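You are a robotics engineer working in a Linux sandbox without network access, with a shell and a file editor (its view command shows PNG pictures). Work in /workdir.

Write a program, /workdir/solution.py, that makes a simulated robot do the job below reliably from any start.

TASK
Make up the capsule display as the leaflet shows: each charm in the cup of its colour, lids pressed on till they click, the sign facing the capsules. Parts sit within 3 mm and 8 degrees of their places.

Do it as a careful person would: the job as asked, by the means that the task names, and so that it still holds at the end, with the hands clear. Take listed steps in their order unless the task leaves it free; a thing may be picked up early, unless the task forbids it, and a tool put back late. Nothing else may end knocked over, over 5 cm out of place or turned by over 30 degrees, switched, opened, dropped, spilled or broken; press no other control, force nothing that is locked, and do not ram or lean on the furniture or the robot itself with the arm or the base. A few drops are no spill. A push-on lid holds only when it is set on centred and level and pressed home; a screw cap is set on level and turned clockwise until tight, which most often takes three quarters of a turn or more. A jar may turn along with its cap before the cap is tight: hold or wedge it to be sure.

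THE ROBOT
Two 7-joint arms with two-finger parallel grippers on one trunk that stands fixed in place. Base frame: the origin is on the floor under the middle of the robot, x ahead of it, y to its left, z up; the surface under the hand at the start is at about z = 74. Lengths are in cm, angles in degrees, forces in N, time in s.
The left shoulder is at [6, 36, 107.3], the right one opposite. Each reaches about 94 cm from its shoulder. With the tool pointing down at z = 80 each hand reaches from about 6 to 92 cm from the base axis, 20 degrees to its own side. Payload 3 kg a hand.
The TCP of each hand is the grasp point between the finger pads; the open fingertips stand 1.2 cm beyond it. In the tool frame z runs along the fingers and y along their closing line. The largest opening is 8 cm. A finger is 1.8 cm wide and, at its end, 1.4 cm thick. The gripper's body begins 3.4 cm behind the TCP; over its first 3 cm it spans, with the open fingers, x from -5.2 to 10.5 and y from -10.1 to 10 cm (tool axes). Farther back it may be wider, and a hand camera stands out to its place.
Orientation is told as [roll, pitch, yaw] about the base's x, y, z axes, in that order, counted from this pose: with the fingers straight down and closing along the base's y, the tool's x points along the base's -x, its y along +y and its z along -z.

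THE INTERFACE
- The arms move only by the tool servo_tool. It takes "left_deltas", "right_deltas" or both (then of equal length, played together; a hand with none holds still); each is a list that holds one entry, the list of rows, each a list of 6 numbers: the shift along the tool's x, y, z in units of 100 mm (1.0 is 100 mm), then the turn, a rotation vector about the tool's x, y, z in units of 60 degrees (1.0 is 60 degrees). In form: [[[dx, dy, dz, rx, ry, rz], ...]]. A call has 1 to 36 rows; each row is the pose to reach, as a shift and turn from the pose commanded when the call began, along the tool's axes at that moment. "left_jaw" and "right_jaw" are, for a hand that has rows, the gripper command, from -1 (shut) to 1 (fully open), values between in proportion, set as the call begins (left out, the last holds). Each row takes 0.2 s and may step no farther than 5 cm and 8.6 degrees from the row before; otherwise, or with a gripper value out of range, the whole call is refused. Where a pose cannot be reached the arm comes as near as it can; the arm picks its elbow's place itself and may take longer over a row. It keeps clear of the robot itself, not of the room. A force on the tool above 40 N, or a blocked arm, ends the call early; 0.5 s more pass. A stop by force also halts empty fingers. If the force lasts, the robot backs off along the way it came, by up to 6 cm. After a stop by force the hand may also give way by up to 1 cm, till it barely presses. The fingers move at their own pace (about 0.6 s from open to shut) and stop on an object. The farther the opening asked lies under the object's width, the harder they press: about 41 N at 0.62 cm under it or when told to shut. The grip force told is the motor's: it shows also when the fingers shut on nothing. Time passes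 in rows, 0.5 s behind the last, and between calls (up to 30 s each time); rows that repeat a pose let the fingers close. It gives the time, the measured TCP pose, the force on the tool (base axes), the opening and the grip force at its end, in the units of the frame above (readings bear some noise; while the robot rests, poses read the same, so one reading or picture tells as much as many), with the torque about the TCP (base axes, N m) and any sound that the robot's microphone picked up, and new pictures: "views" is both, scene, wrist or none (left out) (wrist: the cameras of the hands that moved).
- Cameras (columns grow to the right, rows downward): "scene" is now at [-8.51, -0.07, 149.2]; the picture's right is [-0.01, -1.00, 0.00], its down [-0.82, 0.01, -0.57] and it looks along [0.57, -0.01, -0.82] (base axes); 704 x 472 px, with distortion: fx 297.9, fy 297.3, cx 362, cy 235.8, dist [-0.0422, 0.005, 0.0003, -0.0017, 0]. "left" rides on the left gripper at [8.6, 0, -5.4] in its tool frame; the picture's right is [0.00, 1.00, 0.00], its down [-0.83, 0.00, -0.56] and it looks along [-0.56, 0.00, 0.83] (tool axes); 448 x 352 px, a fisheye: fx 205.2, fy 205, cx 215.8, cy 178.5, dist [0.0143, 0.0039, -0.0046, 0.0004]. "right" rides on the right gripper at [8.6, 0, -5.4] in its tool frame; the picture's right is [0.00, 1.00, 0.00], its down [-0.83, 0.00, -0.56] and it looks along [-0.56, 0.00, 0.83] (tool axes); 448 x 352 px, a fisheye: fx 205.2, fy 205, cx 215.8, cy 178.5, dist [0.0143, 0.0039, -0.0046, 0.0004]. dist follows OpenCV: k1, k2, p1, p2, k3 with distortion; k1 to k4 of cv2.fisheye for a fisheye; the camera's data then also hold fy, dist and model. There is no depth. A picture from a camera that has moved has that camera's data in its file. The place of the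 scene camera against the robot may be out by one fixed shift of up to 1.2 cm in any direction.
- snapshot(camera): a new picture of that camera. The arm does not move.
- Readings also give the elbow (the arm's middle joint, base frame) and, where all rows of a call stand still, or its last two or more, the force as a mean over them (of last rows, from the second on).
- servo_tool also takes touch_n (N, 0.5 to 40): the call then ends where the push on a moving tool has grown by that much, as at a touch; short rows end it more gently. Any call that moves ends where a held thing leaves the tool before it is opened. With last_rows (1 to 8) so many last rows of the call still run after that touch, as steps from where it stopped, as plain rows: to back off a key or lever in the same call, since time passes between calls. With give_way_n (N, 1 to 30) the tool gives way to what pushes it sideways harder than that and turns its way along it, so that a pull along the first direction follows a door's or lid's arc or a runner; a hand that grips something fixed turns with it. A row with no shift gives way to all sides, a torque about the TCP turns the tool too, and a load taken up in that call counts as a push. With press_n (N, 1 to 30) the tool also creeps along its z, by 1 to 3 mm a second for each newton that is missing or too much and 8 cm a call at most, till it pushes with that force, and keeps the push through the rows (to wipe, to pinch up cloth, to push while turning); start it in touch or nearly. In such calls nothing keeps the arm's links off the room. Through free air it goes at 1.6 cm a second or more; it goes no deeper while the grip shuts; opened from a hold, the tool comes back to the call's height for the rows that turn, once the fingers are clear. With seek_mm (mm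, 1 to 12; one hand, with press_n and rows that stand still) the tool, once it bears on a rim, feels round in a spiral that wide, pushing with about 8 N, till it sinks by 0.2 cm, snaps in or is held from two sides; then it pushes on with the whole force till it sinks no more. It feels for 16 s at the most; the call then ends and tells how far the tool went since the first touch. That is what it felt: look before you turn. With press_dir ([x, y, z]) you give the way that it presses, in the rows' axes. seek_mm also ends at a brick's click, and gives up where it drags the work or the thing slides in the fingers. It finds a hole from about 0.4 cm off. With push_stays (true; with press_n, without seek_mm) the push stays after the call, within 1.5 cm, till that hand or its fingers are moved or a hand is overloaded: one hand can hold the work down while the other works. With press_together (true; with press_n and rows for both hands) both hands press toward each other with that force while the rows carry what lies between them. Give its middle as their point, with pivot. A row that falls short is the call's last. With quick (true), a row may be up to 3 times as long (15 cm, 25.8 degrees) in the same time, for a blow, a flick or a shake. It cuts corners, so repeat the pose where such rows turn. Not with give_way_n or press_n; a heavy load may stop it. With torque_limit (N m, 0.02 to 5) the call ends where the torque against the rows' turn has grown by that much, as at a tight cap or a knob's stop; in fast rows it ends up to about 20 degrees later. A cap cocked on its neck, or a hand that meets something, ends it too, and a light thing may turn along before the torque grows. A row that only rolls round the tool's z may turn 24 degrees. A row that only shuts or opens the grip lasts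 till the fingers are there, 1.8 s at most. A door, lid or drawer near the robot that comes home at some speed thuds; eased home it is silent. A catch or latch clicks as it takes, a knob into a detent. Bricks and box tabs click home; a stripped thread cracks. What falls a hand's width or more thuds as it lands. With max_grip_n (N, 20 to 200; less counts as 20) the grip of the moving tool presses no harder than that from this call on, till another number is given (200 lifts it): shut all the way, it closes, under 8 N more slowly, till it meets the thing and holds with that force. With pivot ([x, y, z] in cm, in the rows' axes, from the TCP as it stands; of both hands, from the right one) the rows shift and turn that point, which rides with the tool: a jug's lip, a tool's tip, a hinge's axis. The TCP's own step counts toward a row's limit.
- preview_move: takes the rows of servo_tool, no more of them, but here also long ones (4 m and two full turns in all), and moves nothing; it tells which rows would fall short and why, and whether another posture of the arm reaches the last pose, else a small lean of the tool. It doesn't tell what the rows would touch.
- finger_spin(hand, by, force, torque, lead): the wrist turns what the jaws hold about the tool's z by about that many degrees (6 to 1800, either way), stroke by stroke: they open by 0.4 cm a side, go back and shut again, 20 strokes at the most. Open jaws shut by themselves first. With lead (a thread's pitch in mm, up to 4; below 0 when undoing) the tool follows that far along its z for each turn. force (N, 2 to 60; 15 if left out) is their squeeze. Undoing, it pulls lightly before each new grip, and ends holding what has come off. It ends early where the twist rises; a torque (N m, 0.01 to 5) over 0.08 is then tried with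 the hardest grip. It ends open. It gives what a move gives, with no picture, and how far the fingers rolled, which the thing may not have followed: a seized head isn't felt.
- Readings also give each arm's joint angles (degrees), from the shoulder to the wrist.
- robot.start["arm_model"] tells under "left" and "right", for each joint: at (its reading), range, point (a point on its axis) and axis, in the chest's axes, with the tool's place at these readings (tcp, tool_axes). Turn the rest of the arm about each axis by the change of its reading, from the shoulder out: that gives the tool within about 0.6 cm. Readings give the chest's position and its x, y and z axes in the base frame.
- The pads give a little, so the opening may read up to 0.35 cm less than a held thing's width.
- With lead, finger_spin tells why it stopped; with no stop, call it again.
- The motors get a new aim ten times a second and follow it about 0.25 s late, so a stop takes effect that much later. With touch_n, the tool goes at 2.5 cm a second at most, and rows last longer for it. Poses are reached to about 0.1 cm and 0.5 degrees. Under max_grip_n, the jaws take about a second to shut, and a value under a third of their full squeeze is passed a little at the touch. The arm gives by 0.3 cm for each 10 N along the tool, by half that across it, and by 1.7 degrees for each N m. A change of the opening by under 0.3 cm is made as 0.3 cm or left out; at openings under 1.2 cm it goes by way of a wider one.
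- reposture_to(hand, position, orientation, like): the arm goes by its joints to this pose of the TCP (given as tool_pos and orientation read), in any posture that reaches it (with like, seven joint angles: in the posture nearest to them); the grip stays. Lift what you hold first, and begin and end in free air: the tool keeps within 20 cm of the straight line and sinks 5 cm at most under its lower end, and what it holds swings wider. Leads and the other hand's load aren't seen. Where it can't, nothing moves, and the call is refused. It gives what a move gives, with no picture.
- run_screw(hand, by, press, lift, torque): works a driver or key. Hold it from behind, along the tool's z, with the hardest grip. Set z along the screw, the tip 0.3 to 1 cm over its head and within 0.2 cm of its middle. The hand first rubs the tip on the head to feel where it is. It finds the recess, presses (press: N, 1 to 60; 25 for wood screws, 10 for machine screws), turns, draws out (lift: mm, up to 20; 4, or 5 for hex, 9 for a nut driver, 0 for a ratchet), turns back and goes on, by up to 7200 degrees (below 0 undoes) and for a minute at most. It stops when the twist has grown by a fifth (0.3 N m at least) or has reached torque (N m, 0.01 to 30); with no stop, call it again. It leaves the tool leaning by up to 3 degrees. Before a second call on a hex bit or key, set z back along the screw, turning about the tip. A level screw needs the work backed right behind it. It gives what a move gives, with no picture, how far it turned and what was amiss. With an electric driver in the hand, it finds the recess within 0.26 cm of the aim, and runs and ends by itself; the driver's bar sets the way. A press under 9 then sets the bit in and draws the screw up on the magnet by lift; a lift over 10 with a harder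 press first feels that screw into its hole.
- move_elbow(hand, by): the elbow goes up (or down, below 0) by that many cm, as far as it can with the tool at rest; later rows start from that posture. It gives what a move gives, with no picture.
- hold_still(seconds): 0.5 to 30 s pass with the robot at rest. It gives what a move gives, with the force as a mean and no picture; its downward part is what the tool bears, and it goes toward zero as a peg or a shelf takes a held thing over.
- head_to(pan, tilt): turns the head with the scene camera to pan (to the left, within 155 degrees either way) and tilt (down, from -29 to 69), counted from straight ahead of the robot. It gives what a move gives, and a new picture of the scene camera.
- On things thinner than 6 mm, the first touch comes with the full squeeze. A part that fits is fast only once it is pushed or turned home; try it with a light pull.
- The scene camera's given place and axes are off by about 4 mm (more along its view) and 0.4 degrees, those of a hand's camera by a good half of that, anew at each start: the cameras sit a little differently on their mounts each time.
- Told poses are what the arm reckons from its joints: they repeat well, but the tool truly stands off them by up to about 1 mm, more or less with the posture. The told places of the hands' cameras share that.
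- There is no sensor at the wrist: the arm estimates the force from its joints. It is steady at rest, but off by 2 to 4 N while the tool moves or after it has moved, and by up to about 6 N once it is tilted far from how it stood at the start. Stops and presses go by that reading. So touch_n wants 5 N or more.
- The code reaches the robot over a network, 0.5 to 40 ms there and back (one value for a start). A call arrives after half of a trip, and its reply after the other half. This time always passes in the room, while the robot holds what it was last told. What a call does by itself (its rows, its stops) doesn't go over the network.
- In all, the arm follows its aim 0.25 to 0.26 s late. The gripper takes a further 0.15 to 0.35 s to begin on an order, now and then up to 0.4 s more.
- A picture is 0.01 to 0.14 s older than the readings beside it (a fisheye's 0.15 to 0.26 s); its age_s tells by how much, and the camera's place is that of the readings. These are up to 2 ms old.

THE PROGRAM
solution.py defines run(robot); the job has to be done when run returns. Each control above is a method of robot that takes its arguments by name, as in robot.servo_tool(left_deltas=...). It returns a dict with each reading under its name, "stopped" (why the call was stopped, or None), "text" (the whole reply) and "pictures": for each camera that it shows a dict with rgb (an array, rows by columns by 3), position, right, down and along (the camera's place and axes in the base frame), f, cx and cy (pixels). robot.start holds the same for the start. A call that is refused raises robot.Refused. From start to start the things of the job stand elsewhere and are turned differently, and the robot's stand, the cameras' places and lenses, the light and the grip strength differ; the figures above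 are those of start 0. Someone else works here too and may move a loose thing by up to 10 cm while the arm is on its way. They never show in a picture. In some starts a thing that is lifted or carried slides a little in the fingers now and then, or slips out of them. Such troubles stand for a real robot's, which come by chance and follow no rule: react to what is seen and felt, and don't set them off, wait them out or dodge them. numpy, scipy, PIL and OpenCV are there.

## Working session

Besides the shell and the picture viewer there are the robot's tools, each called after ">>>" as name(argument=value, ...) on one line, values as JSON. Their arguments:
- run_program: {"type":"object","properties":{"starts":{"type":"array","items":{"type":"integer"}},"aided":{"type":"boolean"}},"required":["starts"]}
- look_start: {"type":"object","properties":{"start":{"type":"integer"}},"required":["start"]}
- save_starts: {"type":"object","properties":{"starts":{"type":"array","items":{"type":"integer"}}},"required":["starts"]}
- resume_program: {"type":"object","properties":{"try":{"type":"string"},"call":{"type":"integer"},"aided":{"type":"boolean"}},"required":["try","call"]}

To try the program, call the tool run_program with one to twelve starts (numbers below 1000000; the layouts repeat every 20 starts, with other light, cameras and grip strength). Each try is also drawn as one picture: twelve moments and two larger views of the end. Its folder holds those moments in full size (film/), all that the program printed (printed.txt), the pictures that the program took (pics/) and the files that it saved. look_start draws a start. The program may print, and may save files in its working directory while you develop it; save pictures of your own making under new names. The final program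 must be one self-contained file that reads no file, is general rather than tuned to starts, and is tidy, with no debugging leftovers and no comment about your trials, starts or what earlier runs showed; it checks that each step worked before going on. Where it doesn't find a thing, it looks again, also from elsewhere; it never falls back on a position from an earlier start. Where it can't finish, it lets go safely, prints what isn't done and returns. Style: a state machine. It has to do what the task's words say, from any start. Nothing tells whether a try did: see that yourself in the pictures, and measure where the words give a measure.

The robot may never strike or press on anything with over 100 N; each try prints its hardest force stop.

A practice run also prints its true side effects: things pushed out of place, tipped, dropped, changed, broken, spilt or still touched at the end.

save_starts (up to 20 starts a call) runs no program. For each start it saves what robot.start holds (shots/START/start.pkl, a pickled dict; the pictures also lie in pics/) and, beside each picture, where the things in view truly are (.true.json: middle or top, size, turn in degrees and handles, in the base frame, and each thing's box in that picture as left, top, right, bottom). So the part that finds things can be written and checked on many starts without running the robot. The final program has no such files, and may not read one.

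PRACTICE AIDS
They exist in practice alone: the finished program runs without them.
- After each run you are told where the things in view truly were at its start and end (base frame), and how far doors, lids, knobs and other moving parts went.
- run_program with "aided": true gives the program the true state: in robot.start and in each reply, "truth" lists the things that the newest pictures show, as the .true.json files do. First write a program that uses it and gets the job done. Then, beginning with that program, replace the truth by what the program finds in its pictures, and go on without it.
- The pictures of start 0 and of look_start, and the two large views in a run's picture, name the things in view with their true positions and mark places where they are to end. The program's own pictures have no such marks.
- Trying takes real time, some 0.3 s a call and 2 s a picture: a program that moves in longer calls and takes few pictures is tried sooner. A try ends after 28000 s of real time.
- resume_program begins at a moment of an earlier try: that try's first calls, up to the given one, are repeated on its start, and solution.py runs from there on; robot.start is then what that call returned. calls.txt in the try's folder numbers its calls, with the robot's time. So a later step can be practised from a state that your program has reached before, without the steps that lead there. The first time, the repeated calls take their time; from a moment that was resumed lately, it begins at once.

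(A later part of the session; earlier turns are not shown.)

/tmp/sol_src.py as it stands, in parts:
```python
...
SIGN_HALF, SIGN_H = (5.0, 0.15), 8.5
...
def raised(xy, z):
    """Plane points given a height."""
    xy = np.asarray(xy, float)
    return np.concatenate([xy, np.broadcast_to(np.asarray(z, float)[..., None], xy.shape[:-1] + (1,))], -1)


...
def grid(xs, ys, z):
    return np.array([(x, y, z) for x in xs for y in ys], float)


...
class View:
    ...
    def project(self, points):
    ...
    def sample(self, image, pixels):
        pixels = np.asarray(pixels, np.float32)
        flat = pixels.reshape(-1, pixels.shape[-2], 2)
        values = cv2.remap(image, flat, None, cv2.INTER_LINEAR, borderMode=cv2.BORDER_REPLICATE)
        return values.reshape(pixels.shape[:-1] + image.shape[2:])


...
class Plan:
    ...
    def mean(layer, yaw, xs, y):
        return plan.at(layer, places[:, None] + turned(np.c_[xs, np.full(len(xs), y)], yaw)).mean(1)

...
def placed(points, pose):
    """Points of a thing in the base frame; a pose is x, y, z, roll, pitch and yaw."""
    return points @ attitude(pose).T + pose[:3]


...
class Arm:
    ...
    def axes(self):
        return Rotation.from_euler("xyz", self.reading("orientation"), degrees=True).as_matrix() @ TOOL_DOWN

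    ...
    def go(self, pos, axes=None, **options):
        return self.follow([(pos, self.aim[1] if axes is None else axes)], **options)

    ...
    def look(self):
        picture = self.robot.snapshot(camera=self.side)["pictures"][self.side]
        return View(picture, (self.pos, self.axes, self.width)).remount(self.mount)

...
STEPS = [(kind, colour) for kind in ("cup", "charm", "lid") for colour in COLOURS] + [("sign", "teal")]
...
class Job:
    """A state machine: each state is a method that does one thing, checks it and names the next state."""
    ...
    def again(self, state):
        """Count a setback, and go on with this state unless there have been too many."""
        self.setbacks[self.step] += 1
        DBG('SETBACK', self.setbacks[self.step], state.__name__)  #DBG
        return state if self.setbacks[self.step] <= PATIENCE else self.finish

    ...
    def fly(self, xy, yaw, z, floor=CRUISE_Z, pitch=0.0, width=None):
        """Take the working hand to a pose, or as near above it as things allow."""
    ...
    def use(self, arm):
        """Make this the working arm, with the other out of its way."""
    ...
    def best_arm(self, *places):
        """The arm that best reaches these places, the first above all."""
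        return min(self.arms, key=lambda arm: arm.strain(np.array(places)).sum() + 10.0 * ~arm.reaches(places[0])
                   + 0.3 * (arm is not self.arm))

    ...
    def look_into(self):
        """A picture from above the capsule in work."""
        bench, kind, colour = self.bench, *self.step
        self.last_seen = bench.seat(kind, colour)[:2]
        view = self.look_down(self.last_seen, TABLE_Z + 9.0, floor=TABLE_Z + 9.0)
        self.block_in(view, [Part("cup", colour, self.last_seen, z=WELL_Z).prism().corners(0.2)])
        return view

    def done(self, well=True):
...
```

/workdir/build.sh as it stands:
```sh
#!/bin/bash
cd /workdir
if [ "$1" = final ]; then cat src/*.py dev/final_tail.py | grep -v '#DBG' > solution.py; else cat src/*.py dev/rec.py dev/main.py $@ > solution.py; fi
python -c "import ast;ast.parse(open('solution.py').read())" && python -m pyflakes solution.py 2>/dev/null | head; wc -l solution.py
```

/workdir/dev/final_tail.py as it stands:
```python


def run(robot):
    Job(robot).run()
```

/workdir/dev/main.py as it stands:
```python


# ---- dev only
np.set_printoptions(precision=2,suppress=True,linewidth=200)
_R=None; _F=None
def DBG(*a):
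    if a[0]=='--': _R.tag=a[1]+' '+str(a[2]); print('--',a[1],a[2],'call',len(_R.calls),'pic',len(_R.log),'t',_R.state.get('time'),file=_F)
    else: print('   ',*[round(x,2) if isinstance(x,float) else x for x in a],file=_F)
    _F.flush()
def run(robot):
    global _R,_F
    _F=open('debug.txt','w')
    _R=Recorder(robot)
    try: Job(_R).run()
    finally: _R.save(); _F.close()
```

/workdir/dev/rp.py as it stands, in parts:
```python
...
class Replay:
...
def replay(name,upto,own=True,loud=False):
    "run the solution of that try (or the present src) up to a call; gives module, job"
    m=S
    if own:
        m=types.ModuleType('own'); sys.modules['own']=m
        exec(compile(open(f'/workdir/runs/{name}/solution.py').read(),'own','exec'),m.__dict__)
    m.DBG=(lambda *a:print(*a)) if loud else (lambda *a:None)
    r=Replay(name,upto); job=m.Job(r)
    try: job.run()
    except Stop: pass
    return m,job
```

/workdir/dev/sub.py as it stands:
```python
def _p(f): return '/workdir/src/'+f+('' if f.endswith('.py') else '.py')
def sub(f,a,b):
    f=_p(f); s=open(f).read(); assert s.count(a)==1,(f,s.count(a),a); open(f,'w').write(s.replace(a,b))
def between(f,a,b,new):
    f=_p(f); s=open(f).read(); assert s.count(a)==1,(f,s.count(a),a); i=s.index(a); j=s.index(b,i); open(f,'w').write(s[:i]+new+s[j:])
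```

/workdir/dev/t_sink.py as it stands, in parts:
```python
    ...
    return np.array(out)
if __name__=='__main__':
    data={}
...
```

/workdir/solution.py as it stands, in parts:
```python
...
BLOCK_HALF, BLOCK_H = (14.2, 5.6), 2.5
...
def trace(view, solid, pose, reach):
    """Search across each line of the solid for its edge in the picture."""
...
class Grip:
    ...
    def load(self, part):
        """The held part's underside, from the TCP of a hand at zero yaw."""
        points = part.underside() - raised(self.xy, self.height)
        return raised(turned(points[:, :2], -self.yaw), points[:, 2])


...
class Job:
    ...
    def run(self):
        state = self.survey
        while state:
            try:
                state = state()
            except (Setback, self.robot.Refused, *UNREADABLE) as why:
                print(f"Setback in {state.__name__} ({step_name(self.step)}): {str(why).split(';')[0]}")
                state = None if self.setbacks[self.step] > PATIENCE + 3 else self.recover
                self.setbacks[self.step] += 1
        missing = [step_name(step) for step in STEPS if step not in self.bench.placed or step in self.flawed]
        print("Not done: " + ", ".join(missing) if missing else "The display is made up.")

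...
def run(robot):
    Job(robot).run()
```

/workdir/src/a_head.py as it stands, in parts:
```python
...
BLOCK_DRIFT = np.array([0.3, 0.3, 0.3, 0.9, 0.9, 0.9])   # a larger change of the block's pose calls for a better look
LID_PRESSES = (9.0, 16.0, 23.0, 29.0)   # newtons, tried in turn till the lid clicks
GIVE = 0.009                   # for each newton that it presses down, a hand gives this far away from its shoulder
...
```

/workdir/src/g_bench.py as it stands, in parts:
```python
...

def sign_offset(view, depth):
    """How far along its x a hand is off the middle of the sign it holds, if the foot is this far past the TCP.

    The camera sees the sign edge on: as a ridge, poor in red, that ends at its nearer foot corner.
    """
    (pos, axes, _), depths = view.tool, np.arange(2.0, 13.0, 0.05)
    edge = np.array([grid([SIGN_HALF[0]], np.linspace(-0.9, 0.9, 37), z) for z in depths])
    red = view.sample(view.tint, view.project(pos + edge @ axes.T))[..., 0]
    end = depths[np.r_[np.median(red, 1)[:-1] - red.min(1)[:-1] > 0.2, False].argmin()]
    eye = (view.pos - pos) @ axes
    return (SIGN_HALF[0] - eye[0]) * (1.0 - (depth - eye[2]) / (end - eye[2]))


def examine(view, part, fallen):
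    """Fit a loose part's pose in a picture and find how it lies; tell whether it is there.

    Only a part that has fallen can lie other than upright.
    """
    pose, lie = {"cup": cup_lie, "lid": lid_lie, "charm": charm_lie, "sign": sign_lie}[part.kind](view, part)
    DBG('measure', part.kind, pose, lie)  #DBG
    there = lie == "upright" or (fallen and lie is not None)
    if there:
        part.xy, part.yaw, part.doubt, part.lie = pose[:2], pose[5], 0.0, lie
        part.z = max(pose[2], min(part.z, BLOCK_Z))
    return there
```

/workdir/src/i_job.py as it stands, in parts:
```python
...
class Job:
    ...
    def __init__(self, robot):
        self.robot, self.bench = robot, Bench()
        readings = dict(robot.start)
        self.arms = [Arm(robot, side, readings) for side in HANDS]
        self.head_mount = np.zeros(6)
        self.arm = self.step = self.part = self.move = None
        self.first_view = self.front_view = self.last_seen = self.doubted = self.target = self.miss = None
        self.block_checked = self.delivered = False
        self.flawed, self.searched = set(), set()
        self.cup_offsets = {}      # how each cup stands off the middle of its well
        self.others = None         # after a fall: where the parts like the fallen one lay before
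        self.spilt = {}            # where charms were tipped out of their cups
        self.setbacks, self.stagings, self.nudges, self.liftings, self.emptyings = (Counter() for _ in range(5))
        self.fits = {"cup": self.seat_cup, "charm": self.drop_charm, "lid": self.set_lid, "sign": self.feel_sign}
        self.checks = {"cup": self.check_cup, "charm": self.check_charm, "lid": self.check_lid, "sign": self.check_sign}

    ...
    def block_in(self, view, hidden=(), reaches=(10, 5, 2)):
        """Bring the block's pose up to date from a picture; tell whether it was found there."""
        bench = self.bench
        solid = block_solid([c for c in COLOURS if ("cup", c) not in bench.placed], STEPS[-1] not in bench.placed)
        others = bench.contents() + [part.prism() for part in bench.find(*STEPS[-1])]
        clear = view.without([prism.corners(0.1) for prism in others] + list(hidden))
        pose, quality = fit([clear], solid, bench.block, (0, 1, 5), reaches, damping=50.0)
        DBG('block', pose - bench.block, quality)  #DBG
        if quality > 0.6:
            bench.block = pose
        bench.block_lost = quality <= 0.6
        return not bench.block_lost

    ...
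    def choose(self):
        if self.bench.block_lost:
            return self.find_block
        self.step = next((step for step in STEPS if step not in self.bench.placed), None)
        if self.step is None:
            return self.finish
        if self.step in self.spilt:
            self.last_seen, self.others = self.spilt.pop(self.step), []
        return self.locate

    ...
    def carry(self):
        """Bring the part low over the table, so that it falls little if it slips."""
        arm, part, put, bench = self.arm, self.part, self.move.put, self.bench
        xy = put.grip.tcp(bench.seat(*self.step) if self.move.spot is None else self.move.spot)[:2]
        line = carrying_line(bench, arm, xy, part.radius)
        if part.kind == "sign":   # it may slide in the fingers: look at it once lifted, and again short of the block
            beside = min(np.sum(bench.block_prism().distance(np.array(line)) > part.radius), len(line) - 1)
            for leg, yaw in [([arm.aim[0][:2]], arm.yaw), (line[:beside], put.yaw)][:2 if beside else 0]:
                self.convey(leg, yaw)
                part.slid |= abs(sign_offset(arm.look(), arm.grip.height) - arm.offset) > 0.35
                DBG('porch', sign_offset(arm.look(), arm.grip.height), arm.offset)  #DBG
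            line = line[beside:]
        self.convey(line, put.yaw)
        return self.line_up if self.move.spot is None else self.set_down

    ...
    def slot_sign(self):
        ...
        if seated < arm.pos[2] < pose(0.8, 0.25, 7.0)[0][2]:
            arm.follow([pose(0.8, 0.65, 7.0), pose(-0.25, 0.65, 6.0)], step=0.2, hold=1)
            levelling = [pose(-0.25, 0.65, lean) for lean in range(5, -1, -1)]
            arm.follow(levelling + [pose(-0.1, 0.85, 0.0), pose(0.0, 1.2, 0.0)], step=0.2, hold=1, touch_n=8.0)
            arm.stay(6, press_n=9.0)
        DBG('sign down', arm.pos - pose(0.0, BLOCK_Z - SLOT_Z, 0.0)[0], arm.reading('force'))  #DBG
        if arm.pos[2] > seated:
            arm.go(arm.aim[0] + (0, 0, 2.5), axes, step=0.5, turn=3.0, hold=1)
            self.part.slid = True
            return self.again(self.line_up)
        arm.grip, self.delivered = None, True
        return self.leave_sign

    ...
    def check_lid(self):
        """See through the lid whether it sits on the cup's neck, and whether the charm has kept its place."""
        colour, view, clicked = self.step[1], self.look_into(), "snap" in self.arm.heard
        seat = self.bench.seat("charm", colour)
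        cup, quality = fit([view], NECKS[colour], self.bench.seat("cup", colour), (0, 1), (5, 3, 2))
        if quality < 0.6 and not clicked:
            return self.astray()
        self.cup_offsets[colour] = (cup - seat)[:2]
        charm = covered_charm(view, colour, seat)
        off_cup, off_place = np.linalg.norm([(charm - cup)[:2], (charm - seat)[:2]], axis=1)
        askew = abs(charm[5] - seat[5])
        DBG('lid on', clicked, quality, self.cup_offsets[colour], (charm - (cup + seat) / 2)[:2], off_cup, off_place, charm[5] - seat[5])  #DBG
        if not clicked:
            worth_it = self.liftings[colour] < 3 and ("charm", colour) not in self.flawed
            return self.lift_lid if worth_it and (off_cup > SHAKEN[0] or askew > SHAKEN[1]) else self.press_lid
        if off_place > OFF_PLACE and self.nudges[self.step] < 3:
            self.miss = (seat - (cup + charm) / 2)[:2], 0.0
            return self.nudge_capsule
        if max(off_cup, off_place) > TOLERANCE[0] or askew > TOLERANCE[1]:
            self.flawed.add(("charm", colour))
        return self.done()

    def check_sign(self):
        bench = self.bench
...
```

```bash
cd /workdir && cat > dev/ed.py <<'EOF'
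from sub import *
sub('g_bench','''def examine(view, part, fallen):''','''def sign_has_slid(view, depth, offset):
    """Whether a held sign's foot corner has moved, or its top edge has sunk from the camera and so looks thinner."""
    (pos, axes, _), across = view.tool, np.arange(-0.6, 0.6, 0.01)
    top = np.array([grid([SIGN_HALF[0] - inset], across, depth - SIGN_H) for inset in np.linspace(0.2, 0.8, 7)])
    teal = view.sample(view.soft[..., 1] - view.soft[..., 0], view.project(pos + top @ axes.T)).mean(0)
    thickness = np.mean(teal > 0.5 * teal.max()) * np.ptp(across)
    DBG('porch', thickness, sign_offset(view, depth), offset)  #DBG
    return thickness < 1.6 * SIGN_HALF[1] or abs(sign_offset(view, depth) - offset) > 0.35


def examine(view, part, fallen):''')
sub('i_job','''                part.slid |= abs(sign_offset(arm.look(), arm.grip.height) - arm.offset) > 0.35
                DBG('porch', sign_offset(arm.look(), arm.grip.height), arm.offset)  #DBG
''','''                part.slid |= sign_has_slid(arm.look(), arm.grip.height, arm.offset)
''')
sub('i_job','''        self.spilt = {}            # where charms were tipped out of their cups
''','''        self.spilt = {}            # where charms were tipped out of their cups
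        self.closed = {}           # for each lid that has clicked: where the block stood when it was last checked
''')
sub('i_job','''        self.step = next((step for step in STEPS if step not in self.bench.placed), None)
''','''        for self.step, block in self.closed.items():
            if np.linalg.norm(self.bench.block - block) > BLOCK_MOVED:
                self.delivered = True
                return self.check
        self.step = next((step for step in STEPS if step not in self.bench.placed), None)
''')
sub('i_job','''        colour, view, clicked = self.step[1], self.look_into(), "snap" in self.arm.heard
''','''        colour, view, clicked = self.step[1], self.look_into(), "snap" in self.arm.heard or self.step in self.closed
''')
sub('i_job','''            self.flawed.add(("charm", colour))
        return self.done()
''','''            self.flawed.add(("charm", colour))
        self.closed[self.step] = self.bench.block.copy()
        return self.done()
''')
sub('a_head','''LID_PRESSES =''','''BLOCK_MOVED = 2.5              # after a change of its pose this large, the closed capsules are checked again
LID_PRESSES =''')
EOF
cd dev && python ed.py && cd .. && ./build.sh && sed -n 50,75p src/g_bench.py && grep -n "def covered_charm" -A16 src/*.py | cut -d- -f3- | cut -c1-150
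```

```text
2193 solution.py

    def seat(self, kind, colour):
        """The pose in which a part is to end, z at its foot."""
        if kind == "sign":
            return standing(placed(np.array([0, SLOT_Y, 0]), self.block), SLOT_Z, self.block[5])
        return standing(placed(raised(well_place(colour), 0.0), self.block), SEAT_Z[kind], self.block[5])

    def contents(self, but=None):
        """What is in the block, apart from the capsule of one colour."""
        seats = [(kind, colour, self.seat(kind, colour)) for kind, colour in sorted(self.placed) if colour != but]
        return [Part(kind, colour, pose[:2], pose[5], pose[2]).prism() for kind, colour, pose in seats]

    def block_prism(self):
        return Prism(self.block[:2], BLOCK_Z, self.block[5], BLOCK_HALF)

    def furniture(self):
        return self.fixtures + self.stands()

    def stands(self):
        """The block and the sign's rest, as far as they are known."""
        return ([] if self.block is None else [self.block_prism()]) + [self.rest] * (self.rest is not None)

    def prisms(self, without=None, but=None):
        return self.furniture() + self.contents(but) + [part.prism() for part in self.loose if part is not without]

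    def find(self, kind, colour):
src/d3_shapes.py:66:def covered_charm(view, colour, seat):
    """The pose of a charm near its seat under a lid, through which only its lit face shows."""
    pose = best_pose(view, FACES[colour], seat, seat[5] + np.arange(-24, 25, 4.0), 0.6)
    clear = view.without_glare(raised(seat[:2] + circle(1.3, 16), CUP_TOP - 0.6))
    return fit([clear], FACES[colour], pose, (0, 1, 5), (3, 2, 2))[0]
```

```bash
cd /workdir && ./build.sh final && python dev/lint.py | head -3 && awk 'length>120' solution.py | wc -l && sed -i 's/return thickness < 1.6 \* SIGN_HALF\[1\] or abs/print("porch", thickness); return abs/' solution.py && grep -n 'print("porch"' solution.py && sed -i 's/^            DBG.*//; s/^                state = state()$/                print(state.__name__, self.step) if len(self.closed) == 4 else None; state = state()/' solution.py && grep -n "state = state()" solution.py
```

```text
2116 solution.py
unused globals []
View [] set(); Plan [] set(); Solid [] set(); Prism [] set(); Relief [] set(); Setback [] set(); Arm [] set(); Part [] set(); Bench [] set(); Grip [] set(); Stance [] set(); Move [] set(); Job [] set(); 
0
1170:    print("porch", thickness); return abs(sign_offset(view, depth) - offset) > 0.35
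1434:                print(state.__name__, self.step) if len(self.closed) == 4 else None; state = state()
```

>>> run_program(starts=[60200], aided=true)

```text
start 60200: the program ran to its end; ended at 783 s after 415 calls; force stops 0; side effects: none; picture: runs/048_start60200/film.png
truly, at the start (base frame, cm): capsule display block middle [53.0, 15.2, 75.2], turned -90.0 degrees; capsule cup middle [31.1, 11.8, 75.3], turned 173.0 degrees; heart charm middle [37.2, -6.3, 74.6], turned 31.0 degrees; capsule cup middle [30.6, 19.3, 75.3], turned 88.0 degrees; star charm middle [43.1, -4.1, 74.6], turned 62.0 degrees; capsule cup middle [43.9, 34.6, 75.3], turned -32.0 degrees; dice charm middle [61.5, 13.3, 74.8], turned -133.0 degrees; capsule cup middle [61.6, 35.0, 75.3], turned 69.0 degrees; bear charm middle [42.5, 12.2, 74.6], turned -138.0 degrees; capsule sign middle [42.9, -17.1, 78.8], turned -65.0 degrees; capsule lid middle [28.5, 2.4, 75.3], turned 81.0 degrees; capsule lid middle [39.3, 6.0, 75.3], turned -5.0 degrees; capsule lid middle [51.1, -6.3, 75.3], turned 112.0 degrees; capsule lid middle [27.7, -20.2, 75.3], turned -53.0 degrees; sign rest middle [42.9, -17.1, 75.1], turned -65.0 degrees; leaflet middle [76.1, 8.3, 87.3], turned -90.0 degrees
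truly, at the end (base frame, cm): capsule display block middle [53.0, 15.4, 75.2], turned -90.0 degrees; capsule cup middle [51.2, 25.5, 76.7], turned 172.0 degrees; heart charm middle [51.1, 25.4, 76.4], turned -91.0 degrees; capsule cup middle [51.3, 18.8, 76.7], turned 88.0 degrees; star charm middle [51.3, 18.9, 76.4], turned -90.0 degrees; capsule cup middle [51.2, 12.1, 76.7], turned -38.0 degrees; dice charm middle [51.3, 11.9, 76.6], turned -90.0 degrees; capsule cup middle [51.2, 5.2, 76.7], turned 70.0 degrees; bear charm middle [51.4, 5.1, 76.4], turned -90.0 degrees; capsule sign middle [56.8, 15.4, 79.6], turned -90.0 degrees; capsule lid middle [51.2, 12.1, 79.0], turned 79.0 degrees; capsule lid middle [51.2, 25.5, 78.9], turned -6.0 degrees; capsule lid middle [51.3, 18.8, 79.0], turned 73.0 degrees; capsule lid middle [51.2, 5.2, 78.9], turned -51.0 degrees; screw-on key ring middle [39.9, 51.5, 77.0], turned -90.0 degrees; star bead middle [40.0, 56.2, 75.4], turned -90.0 degrees
Setback in carry (cup of the blue capsule): stopped in row 6 (left hand): the held thing left the tool
choose ('lid', 'green')
locate ('sign', 'teal')
plan ('sign', 'teal')
approach ('sign', 'teal')
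take ('sign', 'teal')
carry ('sign', 'teal')
porch 0.31733333333333363
porch 0.30741666666666695
line_up ('sign', 'teal')
feel_sign ('sign', 'teal')
slot_sign ('sign', 'teal')
leave_sign ('sign', 'teal')
check_sign ('sign', 'teal')
choose ('sign', 'teal')
finish None
The display is made up.
```

```bash
cd /workdir && cat > dev/e_shove.py <<'EOF'


_choose = Job.choose
def choose(self):
    if len(self.closed) == 4 and not getattr(self, 'shoved', False):
        self.shoved = True
        b = self.bench.block
        ends = [placed(np.array([[s * 17.5, 3.5, 0], [s * 11.5, 3.5, 0]]), b)[:, :2] for s in (1, -1)]
        a, c = max(ends, key=lambda e: e[0][1])
        self.use(self.best_arm(a))
        self.fly(a, self.arm.yaw, 82.0, width=0.0)
        self.arm.go(raised(a, 76.4), step=1.0, hold=1)
        self.arm.go(raised(c, 76.4), step=1.4, hold=1)
        self.arm.go(raised(a, 76.4), step=1.0)
        self.arm.go(raised(a, 86.0), step=2.0)
    return _choose(self)
Job.choose = choose
EOF
./build.sh dev/e_shove.py; cat dev/ev.sh; tail -12 dev/main.py
```

```text
2210 solution.py
#!/bin/bash
# events of runs
for d in /workdir/runs/$1; do echo "== $(basename $d): $(tail -1 $d/printed.txt | cut -c1-150)"; awk '/^-- /{st=$2" "$3$4" c"$6" p"$8} /RAISED|FAULT|SETBACK/{print "  "st":"substr($0,4,90)} /measure.*(inverted|tipped|askew|None)/{print "  "st":"substr($0,4,90)}' $d/debug.txt | tr -d "'" | uniq | head -${2:-40}; done
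np.set_printoptions(precision=2,suppress=True,linewidth=200)
_R=None; _F=None
def DBG(*a):
    if a[0]=='--': _R.tag=a[1]+' '+str(a[2]); print('--',a[1],a[2],'call',len(_R.calls),'pic',len(_R.log),'t',_R.state.get('time'),file=_F)
    else: print('   ',*[round(x,2) if isinstance(x,float) else x for x in a],file=_F)
    _F.flush()
def run(robot):
    global _R,_F
    _F=open('debug.txt','w')
    _R=Recorder(robot)
    try: Job(_R).run()
    finally: _R.save(); _F.close()
```

>>> run_program(starts=[7,11], aided=true)

```text
start 7: the program ran to its end; ended at 1226 s after 742 calls; force stops 0; side effects: none; picture: runs/049_start7/film.png
truly, at the start (base frame, cm): capsule display block middle [59.5, -9.0, 75.2], turned -90.0 degrees; capsule cup middle [50.1, 11.3, 75.3], turned 88.0 degrees; heart charm middle [42.5, -14.8, 74.6], turned -160.0 degrees; capsule cup middle [69.9, -10.0, 75.3], turned 127.0 degrees; star charm middle [36.5, -24.8, 74.6], turned -72.0 degrees; capsule cup middle [47.4, 20.7, 75.3], turned 180.0 degrees; dice charm middle [55.4, -27.0, 74.8], turned 38.0 degrees; capsule cup middle [56.2, 19.3, 75.3], turned -143.0 degrees; bear charm middle [41.4, 17.8, 74.6], turned -160.0 degrees; capsule sign middle [67.0, -38.3, 78.8], turned -103.0 degrees; capsule lid middle [43.8, -22.8, 75.3], turned 16.0 degrees; capsule lid middle [45.9, -0.2, 75.3], turned 77.0 degrees; capsule lid middle [58.1, -35.3, 75.3], turned -33.0 degrees; capsule lid middle [59.2, -43.0, 75.3], turned 0.0 degrees; sign rest middle [67.0, -38.3, 75.1], turned -103.0 degrees; cracked bead middle [61.1, 31.6, 75.6], turned -95.0 degrees
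truly, at the end (base frame, cm): capsule display block middle [59.4, -12.3, 75.2], turned -91.0 degrees; capsule cup middle [57.8, -2.1, 76.7], turned 81.0 degrees; capsule cup middle [57.8, -8.9, 76.7], turned 164.0 degrees; star charm middle [57.9, -8.9, 76.4], turned -91.0 degrees; capsule cup middle [57.7, -15.6, 76.7], turned -171.0 degrees; dice charm middle [57.7, -15.6, 76.6], turned -91.0 degrees; capsule cup middle [57.5, -22.5, 76.7], turned -145.0 degrees; bear charm middle [57.6, -22.4, 76.4], turned -91.0 degrees; capsule sign middle [67.0, -37.8, 78.8], turned -103.0 degrees; capsule lid middle [57.8, -2.1, 79.0], turned 8.0 degrees; capsule lid middle [57.8, -8.9, 79.0], turned 76.0 degrees; capsule lid middle [57.7, -15.6, 79.0], turned -54.0 degrees; capsule lid middle [57.5, -22.5, 79.0], turned -41.0 degrees; letter bead middle [49.9, 45.4, 75.6], turned -95.0 degrees; flower bead middle [49.9, 40.8, 75.4], turned -90.0 degrees; bead bar middle [58.5, 58.5, 81.0], turned -90.0 degrees
Setback in carry (cup of the yellow capsule): stopped in row 5 (right hand): the held thing left the tool
Not done: sign

start 11: the program ran to its end; ended at 1202 s after 735 calls; force stops 0; side effects: none; picture: runs/049_start11/film.png
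truly, at the start (base frame, cm): capsule display block middle [54.4, 11.0, 75.2], turned 90.0 degrees; capsule cup middle [49.2, 33.3, 75.3], turned -85.0 degrees; heart charm middle [42.5, 6.2, 74.6], turned -43.0 degrees; capsule cup middle [35.5, 5.4, 75.3], turned -86.0 degrees; star charm middle [30.8, -9.5, 74.6], turned 114.0 degrees; capsule cup middle [31.7, 12.8, 75.3], turned 126.0 degrees; dice charm middle [42.0, -1.2, 74.8], turned -76.0 degrees; capsule cup middle [39.8, 23.9, 75.3], turned -113.0 degrees; bear charm middle [33.1, 41.0, 74.6], turned 82.0 degrees; capsule sign middle [48.4, -18.3, 78.8], turned -85.0 degrees; capsule lid middle [28.6, -23.5, 75.3], turned 121.0 degrees; capsule lid middle [66.2, -25.3, 75.3], turned -96.0 degrees; capsule lid middle [38.3, -12.2, 75.3], turned 158.0 degrees; capsule lid middle [37.1, -24.4, 75.3], turned 59.0 degrees; sign rest middle [48.4, -18.3, 75.1], turned -85.0 degrees; leaflet middle [74.8, 11.5, 87.3], turned -86.0 degrees
truly, at the end (base frame, cm): capsule display block middle [54.7, 7.5, 75.2], turned 91.0 degrees; capsule cup middle [56.8, -2.6, 76.7], turned -84.0 degrees; heart charm middle [56.8, -2.5, 76.4], turned 91.0 degrees; capsule cup middle [56.6, 4.1, 76.7], turned -104.0 degrees; capsule cup middle [56.5, 11.1, 76.7], turned 127.0 degrees; dice charm middle [56.5, 11.1, 76.6], turned 91.0 degrees; capsule cup middle [56.3, 17.7, 76.7], turned -113.0 degrees; capsule sign middle [48.4, -18.5, 78.8], turned -86.0 degrees; capsule lid middle [56.3, 17.7, 79.0], turned -170.0 degrees; capsule lid middle [56.5, 11.1, 78.9], turned -95.0 degrees; capsule lid middle [56.8, -2.6, 78.9], turned 159.0 degrees; capsule lid middle [56.7, 4.2, 79.0], turned 79.0 degrees; screw-on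 key ring middle [39.9, 46.5, 77.0], turned -90.0 degrees; star bead middle [40.0, 51.2, 75.4], turned -90.0 degrees; flower bead middle [39.9, 55.8, 75.4], turned -90.0 degrees; spare bead middle [45.5, 51.2, 75.6], turned -86.0 degrees
Setback in carry (lid of the green capsule): stopped in row 36 (left hand): the held thing left the tool
Not done: sign
```

```bash
cd /workdir && for r in 049_start7 049_start11; do awk "/-- locate \('sign'/{p=1} p" runs/$r/debug.txt | tr -d "'" | cut -c1-130 | sed -n '9,34p'; echo; done
```

```text
    gripped [-0.01  0.01 -0.06] 0.25 36.1
-- carry (sign, teal) call 415 pic 106 t 801.4
    carried 83.1 0.25
    porch 0.35 0.0 -0.0
    carried 80.9 0.25
    porch 0.34 0.18 -0.0
    carried 83.4 0.25
-- line_up (sign, teal) call 420 pic 108 t 811.4
    block [-0.18  0.01  0.    0.    0.   -0.9 ] 0.95
    SETBACK 1 find_block
-- find_block (sign, teal) call 421 pic 109 t 811.4
    block [ 0.05 -0.47  0.    0.    0.   -0.12] 0.87
-- carry (sign, teal) call 423 pic 110 t 813.6
    carried 83.4 0.25
-- line_up (sign, teal) call 424 pic 110 t 817.9
-- feel_sign (sign, teal) call 425 pic 110 t 818.8
    probe [ 0.11 -0.01 -0.08] [0.0, -0.4, 6.7] 0.08 -0.0
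-- slot_sign (sign, teal) call 429 pic 111 t 822.8
    sign down [ 0.09 -0.61  0.96] [-4.1, -0.1, 8.8]
    SETBACK 2 line_up
-- line_up (sign, teal) call 436 pic 111 t 833.9
    block [-0.02  0.    0.    0.    0.    0.02] 0.89
-- feel_sign (sign, teal) call 438 pic 112 t 834.9
    probe [ 0.11 -0.03 -0.07] [-0.5, 1.9, 6.5] 0.12 -0.0
-- regrip_sign (sign, teal) call 442 pic 113 t 839.0
    regripped 5.61 0.25 0.34

    gripped [-0.01 -0.09 -0.04] 0.25 39.3
-- carry (sign, teal) call 409 pic 106 t 782.2
    carried 83.1 0.25
    porch 0.32 -0.08 -0.09
    carried 80.9 0.25
    porch 0.33 0.03 -0.09
    carried 83.4 0.25
-- line_up (sign, teal) call 414 pic 108 t 794.0
    block [ 0.21 -0.01  0.    0.    0.    1.08] 0.93
    SETBACK 1 find_block
-- find_block (sign, teal) call 415 pic 109 t 794.0
    block [ 0.04 -0.38  0.    0.    0.   -0.  ] 0.82
-- carry (sign, teal) call 417 pic 110 t 796.2
    carried 83.4 0.25
-- line_up (sign, teal) call 418 pic 110 t 800.4
-- feel_sign (sign, teal) call 419 pic 110 t 801.3
    probe [ 0.05  0.   -0.1 ] [-1.1, -0.3, 6.3] 0.05 -0.09
-- slot_sign (sign, teal) call 423 pic 111 t 805.3
    sign down [ 0.06 -0.65  1.01] [-1.9, -0.4, 9.4]
    SETBACK 2 line_up
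-- line_up (sign, teal) call 430 pic 111 t 816.4
    block [-0.05 -0.01  0.    0.    0.    0.09] 0.92
-- feel_sign (sign, teal) call 432 pic 112 t 817.4
    probe [ 0.09  0.03 -0.12] [0.6, 0.3, 6.0] 0.08 -0.09
-- regrip_sign (sign, teal) call 436 pic 113 t 821.5
    regripped 5.65 0.25 0.1
```

```bash
cd /workdir && sed -n 1,112p src/d2_fit.py; grep -n "def block_solid" -A14 src/d3_shapes.py | cut -d- -f2-
```

```text
# ---------------------------------------------------------------------------- measuring things
# Mixes of red, green and blue that are high on a thing and low beside it.
MIXES = {"pink": (1.0, -1.0, 0.0), "yellow": (0.7, 0.3, -0.9), "blue": (-1.0, 0.1, 0.8), "green": (-0.4, 1.0, -0.6),
         "teal": (-1.0, 0.7, 0.3), "clear": (-1.2, 3.0, -1.6), "dark": (-0.4, -0.4, -0.2), "bright": (0.4, 0.4, 0.2),
         "pip": (1.0, 0.0, -1.15), "azure": (-1.0, 0.57, 0.67), "lemon": (-0.1, 0.8, -1.0)}


class Solid:
    """A thing's shape as a stack of rings, and lines marked on it, in its own axes."""

    def __init__(self, rings, colour, marks=()):
        rings = np.array([0 * rings[0] + rings[0].mean(0), *rings, 0 * rings[-1] + rings[-1].mean(0)])
        self.rings, self.colour, self.top = rings, colour, rings[..., 2].max()
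        self.along = np.roll(rings, -1, 1) - rings
        self.middles = rings + self.along / 2
        self.normals = unit(np.cross(self.along[:-1] + self.along[1:], np.diff(self.middles, axis=0)))
        self.marks = [((np.roll(line, -1, 0) + line) / 2, np.roll(line, -1, 0) - line, mix) for line, mix in marks]

    def edges(self, eye):
        """The lines seen from the eye: their points, directions, outward sides and colour mix."""
        lines = [(points, along, np.cross(along, (0, 0, 1.0)), mix) for points, along, mix in self.marks]
        if self.colour:
            facing = np.sum(self.normals * (eye - self.middles[:-1]), -1) > 0
            rim = facing[:-1] != facing[1:]
            outward = self.normals[:-1] + self.normals[1:]
            lines.append((self.middles[1:-1][rim], self.along[1:-1][rim], outward[rim], self.colour))
        return lines


def stacked(outline, profile):
    return [raised(np.asarray(outline) * scale, z) for scale, z in profile]


def polygon(corners, spacing):
    """Evenly spaced points round a polygon."""
    corners = np.asarray(corners, float)
    return np.vstack([np.linspace(a, b, max(1, round(np.linalg.norm(b - a) / spacing)), endpoint=False)
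                      for a, b in zip(corners, np.roll(corners, -1, 0))])


def rectangle(half, spacing):
    return polygon(np.array(half) * [(1, -1), (1, 1), (-1, 1), (-1, -1)], spacing)


def well_place(colour):
    return np.array([(COLOURS.index(colour) - 1.5) * WELL_PITCH, WELL_Y])


def block_solid(empty_wells=COLOURS, slot=True):
    marks = [(raised(well_place(colour) + circle(WELL_R, 40), BLOCK_H), "dark") for colour in empty_wells]
    marks += [(raised(rectangle(SLOT_HALF, 0.3) + (0, SLOT_Y), BLOCK_H), "dark")] * slot
    return Solid(stacked(rectangle(BLOCK_HALF, 0.5), [(1, 0), (1, BLOCK_H)]), "yellow", marks)


def placed(points, pose):
    """Points of a thing in the base frame; a pose is x, y, z, roll, pitch and yaw."""
    return points @ attitude(pose).T + pose[:3]


def attitude(pose):
    return Rotation.from_euler("xyz", pose[3:], degrees=True).as_matrix()


def standing(xy, z, yaw=0.0):
    return np.array([xy[0], xy[1], z, 0.0, 0.0, yaw])


def trace(view, solid, pose, reach):
    """Search across each line of the solid for its edge in the picture."""
    found, steps = [], np.arange(-reach - 1.0, reach + 1.01, 0.5)
    eye = (view.pos - pose[:3]) @ attitude(pose)
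    for points, along, outward, mix in solid.edges(eye):
        pixels = view.project(placed(points, pose))
        across = unit(view.project(placed(points + 0.01 * along, pose)) - pixels)[:, ::-1] * (1, -1)
        across *= np.sign(np.sum(across * (view.project(placed(points + 0.01 * outward, pose)) - pixels), 1))[:, None]
        shown = view.shows(placed(points, pose))
        if not shown.any():
            continue
        points, pixels, across = points[shown], pixels[shown], across[shown]
        levels = view.sample(view.mix(mix), pixels[:, None] + steps[:, None] * across[:, None])
        fall = -ndimage.gaussian_filter1d(levels, max(1.4, reach / 3), axis=1, order=1, mode="nearest")
        rows = np.arange(len(points))
        peak = 2 + np.argmax(fall[:, 2:-2] * (1 - 0.4 * (steps[2:-2] / reach) ** 2), 1)
        before, top, after = fall[rows, peak - 1], fall[rows, peak], fall[rows, peak + 1]
        bend = np.maximum(4 * top - 2 * before - 2 * after, 1e-6)
        offset = steps[peak] + 0.5 * np.clip((after - before) / bend, -1, 1)
        weight = np.clip(top / max(np.percentile(top, 75), 1.0), 0.0, 1.0)
        found.append(np.c_[points, across, np.sum(pixels * across, 1) + offset, weight, top])
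    return np.vstack(found) if found else np.zeros((0, 8))


def fit(views, solid, pose, free=(0, 1), reaches=(12, 6, 3, 2), mount=None, damping=0.0):
    """Move a pose, and the camera's mount if given, till the solid's lines lie on the pictures' edges.

    Damping keeps a shift that the lines hardly bear on from drifting.
    Gives the pose and the share of the lines that then lie on a clear edge.
    """
    pose, free = np.array(pose, float), list(free)

    def misses(values):
        pose[free] = values[:len(free)]
        if mount is not None:
            mount[:] = values[len(free):]
            for view in views:
                view.remount(mount)
        return np.concatenate([np.sum(view.project(placed(e[:, :3], pose)) * e[:, 3:5], 1) - e[:, 5]
                               for view, e in zip(views, edges)])

    def costs(values, scale):
        miss = misses(values) / scale
```

```bash
cd /workdir && sed -n 112,140p src/d2_fit.py; grep -n "def spot_block" -A22 src/*.py | cut -d- -f3- | cut -c1-140; grep -n "block_in\|block_lost" src/*.py | cut -c1-170
```

```text
        miss = misses(values) / scale
        pulls = [] if mount is None else 0.5 * values[len(free):] / MOUNT_SPREAD
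        drift = damping * (values - start)[:2] / reach
        return np.r_[np.sign(miss) * np.sqrt(np.log1p(miss ** 2) * found[:, 6]), pulls, drift]

    for reach in reaches:
        edges = [trace(view, solid, pose, reach) for view in views]
        found = np.vstack(edges)
        if len(found) < 12:
            return pose, 0.0
        start = pose[free] if mount is None else np.r_[pose[free], mount]
        miss = misses(least_squares(costs, start, args=(max(0.6, reach / 4),), x_scale="jac", max_nfev=12, ftol=1e-4).x)
    return pose, float(np.mean((np.abs(miss) < 0.9) & (found[:, 7] > 0.8)))


def best_pose(view, solid, pose, yaws, span, gap=0.12):
    """Of these yaws, and the places within span of the pose, the one where the solid's lines stand out most."""
    shifts = grid(*[np.linspace(-span, span, 2 * round(span / gap) + 1)] * 2, 0.0)
    best = -np.inf, pose
    for yaw in yaws:
        trial, score = np.r_[pose[:5], yaw], 0.0
        for points, _, outward, mix in solid.edges((view.pos - pose[:3]) @ attitude(trial)):
            step = gap * unit(outward * (1, 1, 0))
            inside, outside = (view.sample(view.mix(mix), view.project(placed(p, trial) + shifts[:, None]))
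                               for p in (points - step, points + step))
            score = score + np.cbrt(inside - outside).mean(1)
        if score.max() > best[0]:
            best = score.max(), trial + np.r_[shifts[score.argmax()], 0, 0, 0]
    return best[1]
src/d1_plan.py:93:def spot_block(view):
    """The block's rough place and the line it lies along."""
    plan = Plan(view, BLOCK_Z - 0.6)
    wood = ndimage.binary_fill_holes(plan.having("yellow", 0.36))
    with_capsules = ndimage.binary_fill_holes(~plan.opened(~plan.opened(wood, 0.4), 2.8))
    for mask in (wood, with_capsules):
        for blob in plan.blobs(plan.opened(mask, 4.0), 220):
            middle, length, width, yaw = plan.box(blob)
            if 26.5 < length < 33 and 9.5 < width < 16:
                return middle, yaw
    return None


def spot_leaflets(view, block_xy):
    """The leaflets behind the block, by the straight lines where their white faces meet the table."""
    plan = Plan(view, TABLE_Z)
    white, table = (cv2.GaussianBlur(m.astype(np.float32), (0, 0), 1.5) for m in (plan.white, plan.table))
    places = block_xy + grid(np.arange(5, 30, 0.4), np.arange(-25, 75, 0.8), 0)[:, :2]
    face, beside, yaws = np.linspace(-20, 20, 15), np.array([-24.0, -22.5, 22.5, 24.0]), np.arange(-106, -73, 2)

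    def mean(layer, yaw, xs, y):
        return plan.at(layer, places[:, None] + turned(np.c_[xs, np.full(len(xs), y)], yaw)).mean(1)

src/g_bench.py:49:        self.block_lost = False
src/i_job.py:108:    def block_in(self, view, hidden=(), reaches=(10, 5, 2)):
src/i_job.py:118:        bench.block_lost = quality <= 0.6
src/i_job.py:119:        return not bench.block_lost
src/i_job.py:164:        if self.block_in(self.look_down(bench.block[:2], CRUISE_Z + 6.0), reaches=(24, 12, 5, 2)):
src/i_job.py:175:        if self.bench.block_lost:
src/i_job.py:399:            if not self.block_in(arm.look(), [held]) or np.any(np.abs(bench.seat(*self.step) - before) > BLOCK_DRIFT):
src/i_job.py:547:        self.block_in(view, [Part("cup", colour, self.last_seen, z=WELL_Z).prism().corners(0.2)])
src/i_job.py:687:        self.block_in(view, reaches=(16, 8, 4, 2))
src/i_job.py:726:            return self.again(self.find_block if self.bench.block_lost else self.bring())
```

```bash
cd /workdir/dev && nproc && cat > t_ends.py <<'EOF'
from rp import *
import io,contextlib
from multiprocessing import Pool
def one(name):
    m=types.ModuleType('own'); sys.modules['own']=m
    src=open(f'/workdir/runs/{name}/solution.py').read()
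    src=src.replace("        DBG('block', pose - bench.block, quality)","        HOOK(self, clear, solid, pose, quality)")
    exec(compile(src,'own','exec'),m.__dict__)
    out=[]; st=[None]
    def dbg(*a):
        if a[0]=='--': st[0]=a[1]
    def hook(job,view,solid,pose,q):
        f=m.trace(view,solid,pose,2)
        miss=np.sum(view.project(m.placed(f[:,:3],pose))*f[:,3:5],1)-f[:,5]; ok=(np.abs(miss)<0.9)&(f[:,7]>0.8)
        e=np.abs(f[:,0])>m.BLOCK_HALF[0]-0.01
        out.append((name,st[0],job.step,q,int(e.sum()),float(ok[e].mean()) if e.any() else -1))
    m.DBG=dbg; m.HOOK=hook
    with contextlib.redirect_stdout(io.StringIO()):
        try: m.Job(Replay(name,10000)).run()
        except (Stop,IndexError): pass
    return out
if __name__=='__main__':
    names=[os.path.basename(d) for p in ('037_*','049_*','034_*') for d in sorted(glob.glob('/workdir/runs/'+p))]
    res=sum(Pool(4).map(one,names,1),[]); pickle.dump(res,open('/tmp/ends.pkl','wb'))
EOF
OMP_NUM_THREADS=1 timeout 570 python t_ends.py; python - <<'EOF'
import pickle,numpy as np
r=pickle.load(open('/tmp/ends.pkl','rb'))
good=[x for x in r if not(x[0][:3]=='049' and x[2] and x[2][0]=='sign')]; bad=[x for x in r if x not in good]
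print(len(good),len(bad))
for st in sorted({(x[1],x[2][0]) for x in good if x[2]}):
    g=[x for x in good if x[2] and (x[1],x[2][0])==st]; n=np.array([x[4] for x in g]); s=np.array([x[5] for x in g if x[4]>=6])
    print(st,len(g),'n<6:',(n<6).sum(),'share pct',np.percentile(s,[0,2,10,50]).round(2) if len(s) else None)
print(sorted([(round(x[5],2),x[4],x[1]) for x in good if x[4]>=3])[:12])
print(sorted({(x[0][4:],x[1],x[4],round(x[5],2)) for x in bad})[:20])
EOF
```

```text
2
678 50
('check_charm', 'charm') 176 n<6: 1 share pct [0.89 0.96 1.   1.  ]
('check_cup', 'cup') 72 n<6: 0 share pct [0.88 1.   1.   1.  ]
('check_lid', 'lid') 171 n<6: 2 share pct [0.63 0.74 1.   1.  ]
('check_sign', 'sign') 19 n<6: 0 share pct [1. 1. 1. 1.]
('find_block', 'cup') 1 n<6: 0 share pct [1. 1. 1. 1.]
('line_up', 'charm') 72 n<6: 6 share pct [0.79 0.84 1.   1.  ]
('line_up', 'cup') 72 n<6: 8 share pct [0.17 0.48 0.87 1.  ]
('line_up', 'lid') 78 n<6: 38 share pct [0.87 0.94 0.96 1.  ]
('line_up', 'sign') 17 n<6: 17 share pct None
[(0.17, 6, 'line_up'), (0.44, 16, 'line_up'), (0.6, 15, 'line_up'), (0.63, 19, 'check_lid'), (0.67, 15, 'line_up'), (0.71, 24, 'check_lid'), (0.73, 22, 'check_lid'), (0.74, 23, 'check_lid'), (0.75, 8, 'line_up'), (0.75, 24, 'check_lid'), (0.79, 19, 'line_up'), (0.8, 5, 'line_up')]
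[('start11', 'find_block', 9, 0.0), ('start11', 'line_up', 0, -1), ('start11', 'line_up', 1, 0.0), ('start11', 'line_up', 2, 0.0), ('start11', 'line_up', 4, 0.0), ('start11', 'line_up', 4, 0.25), ('start11', 'line_up', 5, 0.0), ('start11', 'line_up', 6, 0.0), ('start11', 'line_up', 6, 0.17), ('start7', 'find_block', 9, 0.0), ('start7', 'line_up', 0, -1), ('start7', 'line_up', 1, 0.0), ('start7', 'line_up', 2, 0.0), ('start7', 'line_up', 3, 0.0), ('start7', 'line_up', 4, 0.0)]
```

```bash
cd /workdir && cat > dev/ed.py <<'EOF'
from sub import *
sub('g_bench','''def sign_offset(view, depth):''','''def ends_match(view, block, pose):
    """Whether such ends of the block as are in view lie on edges: its long sides cannot tell a shift along it."""
    found = trace(view, block, pose, 2)
    ends = found[np.abs(found[:, 0]) > BLOCK_HALF[0] - 0.01]
    return len(ends) < 8 or np.mean(on_edge(miss_of(view, ends, pose), ends)) > 0.3


def sign_offset(view, depth):''')
sub('d2_fit','''def fit(views, solid''','''def miss_of(view, traced, pose):
    """How many pixels the traced points of a solid at this pose lie off the edges found for them."""
    return np.sum(view.project(placed(traced[:, :3], pose)) * traced[:, 3:5], 1) - traced[:, 5]


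def on_edge(miss, traced):
    return (np.abs(miss) < 0.9) & (traced[:, 7] > 0.8)


def fit(views, solid''')
sub('d2_fit','''        return np.concatenate([np.sum(view.project(placed(e[:, :3], pose)) * e[:, 3:5], 1) - e[:, 5]
                               for view, e in zip(views, edges)])
''','''        return np.concatenate([miss_of(view, traced, pose) for view, traced in zip(views, edges)])
''')
sub('d2_fit','''float(np.mean((np.abs(miss) < 0.9) & (found[:, 7] > 0.8)))''','''float(np.mean(on_edge(miss, found)))''')
sub('i_job','''        if quality > 0.6:
            bench.block = pose
        bench.block_lost = quality <= 0.6
''','''        bench.block_lost = quality <= 0.6 or not ends_match(clear, solid, pose)
        if not bench.block_lost:
            bench.block = pose
''')
sub('i_job','''            self.part.slid = True
            return self.again(self.line_up)
''','''            self.part.slid = True
            return self.again(self.find_block)
''')
EOF
cd dev && python ed.py && cd .. && ./build.sh dev/e_shove.py
```

```text
2225 solution.py
```

>>> run_program(starts=[7,11], aided=true)

```text
start 7: the program ran to its end; ended at 1039 s after 538 calls; force stops 0; side effects: none; picture: runs/050_start7/film.png
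truly, at the start (base frame, cm): capsule display block middle [59.5, -9.0, 75.2], turned -90.0 degrees; capsule cup middle [50.1, 11.3, 75.3], turned 88.0 degrees; heart charm middle [42.5, -14.8, 74.6], turned -160.0 degrees; capsule cup middle [69.9, -10.0, 75.3], turned 127.0 degrees; star charm middle [36.5, -24.8, 74.6], turned -72.0 degrees; capsule cup middle [47.4, 20.7, 75.3], turned 180.0 degrees; dice charm middle [55.4, -27.0, 74.8], turned 38.0 degrees; capsule cup middle [56.2, 19.3, 75.3], turned -143.0 degrees; bear charm middle [41.4, 17.8, 74.6], turned -160.0 degrees; capsule sign middle [67.0, -38.3, 78.8], turned -103.0 degrees; capsule lid middle [43.8, -22.8, 75.3], turned 16.0 degrees; capsule lid middle [45.9, -0.2, 75.3], turned 77.0 degrees; capsule lid middle [58.1, -35.3, 75.3], turned -33.0 degrees; capsule lid middle [59.2, -43.0, 75.3], turned 0.0 degrees; sign rest middle [67.0, -38.3, 75.1], turned -103.0 degrees; cracked bead middle [61.1, 31.6, 75.6], turned -95.0 degrees
truly, at the end (base frame, cm): capsule display block middle [59.6, -13.1, 75.2], turned -90.0 degrees; capsule cup middle [57.9, -2.8, 76.7], turned 88.0 degrees; heart charm middle [57.8, -2.9, 76.4], turned -89.0 degrees; capsule cup middle [57.8, -9.6, 76.7], turned 86.0 degrees; star charm middle [58.0, -9.7, 76.4], turned -90.0 degrees; capsule cup middle [57.9, -16.6, 76.7], turned -171.0 degrees; dice charm middle [57.9, -16.5, 76.6], turned -92.0 degrees; capsule cup middle [57.7, -23.3, 76.7], turned -143.0 degrees; bear charm middle [57.9, -23.3, 76.4], turned -89.0 degrees; capsule sign middle [63.4, -13.1, 79.6], turned -90.0 degrees; capsule lid middle [57.9, -9.6, 79.0], turned 15.0 degrees; capsule lid middle [57.9, -2.8, 78.9], turned 76.0 degrees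; capsule lid middle [57.9, -16.6, 79.0], turned -51.0 degrees; capsule lid middle [57.7, -23.3, 79.0], turned 2.0 degrees; letter bead middle [49.9, 45.4, 75.6], turned -95.0 degrees; flower bead middle [49.9, 40.8, 75.4], turned -90.0 degrees
The display is made up.

start 11: the program ran to its end; ended at 941 s after 485 calls; force stops 0; side effects: none; picture: runs/050_start11/film.png
truly, at the start (base frame, cm): capsule display block middle [54.4, 11.0, 75.2], turned 90.0 degrees; capsule cup middle [49.2, 33.3, 75.3], turned -85.0 degrees; heart charm middle [42.5, 6.2, 74.6], turned -43.0 degrees; capsule cup middle [35.5, 5.4, 75.3], turned -86.0 degrees; star charm middle [30.8, -9.5, 74.6], turned 114.0 degrees; capsule cup middle [31.7, 12.8, 75.3], turned 126.0 degrees; dice charm middle [42.0, -1.2, 74.8], turned -76.0 degrees; capsule cup middle [39.8, 23.9, 75.3], turned -113.0 degrees; bear charm middle [33.1, 41.0, 74.6], turned 82.0 degrees; capsule sign middle [48.4, -18.3, 78.8], turned -85.0 degrees; capsule lid middle [28.6, -23.5, 75.3], turned 121.0 degrees; capsule lid middle [66.2, -25.3, 75.3], turned -96.0 degrees; capsule lid middle [38.3, -12.2, 75.3], turned 158.0 degrees; capsule lid middle [37.1, -24.4, 75.3], turned 59.0 degrees; sign rest middle [48.4, -18.3, 75.1], turned -85.0 degrees; leaflet middle [74.8, 11.5, 87.3], turned -86.0 degrees
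truly, at the end (base frame, cm): capsule display block middle [54.8, 7.3, 75.2], turned 92.0 degrees; capsule cup middle [56.9, -2.8, 76.7], turned -80.0 degrees; capsule cup middle [56.7, 4.0, 76.7], turned -103.0 degrees; star charm middle [56.6, 4.0, 76.4], turned 91.0 degrees; capsule cup middle [56.4, 10.9, 76.7], turned 126.0 degrees; dice charm middle [56.5, 10.8, 76.6], turned 91.0 degrees; capsule cup middle [56.2, 17.6, 76.7], turned -111.0 degrees; bear charm middle [56.2, 17.6, 76.4], turned 91.0 degrees; capsule sign middle [51.0, 7.3, 79.6], turned 92.0 degrees; capsule lid middle [56.4, 10.9, 79.0], turned 121.0 degrees; capsule lid middle [56.2, 17.6, 79.0], turned -110.0 degrees; capsule lid middle [56.9, -2.8, 78.9], turned 156.0 degrees; capsule lid middle [56.7, 4.0, 79.0], turned 79.0 degrees; screw-on key ring middle [39.9, 46.5, 77.0], turned -90.0 degrees; star bead middle [40.0, 51.2, 75.4], turned -90.0 degrees; flower bead middle [39.9, 55.8, 75.4], turned -90.0 degrees
Setback in carry (charm of the green capsule): stopped in row 14 (left hand): the held thing left the tool
The display is made up.
```

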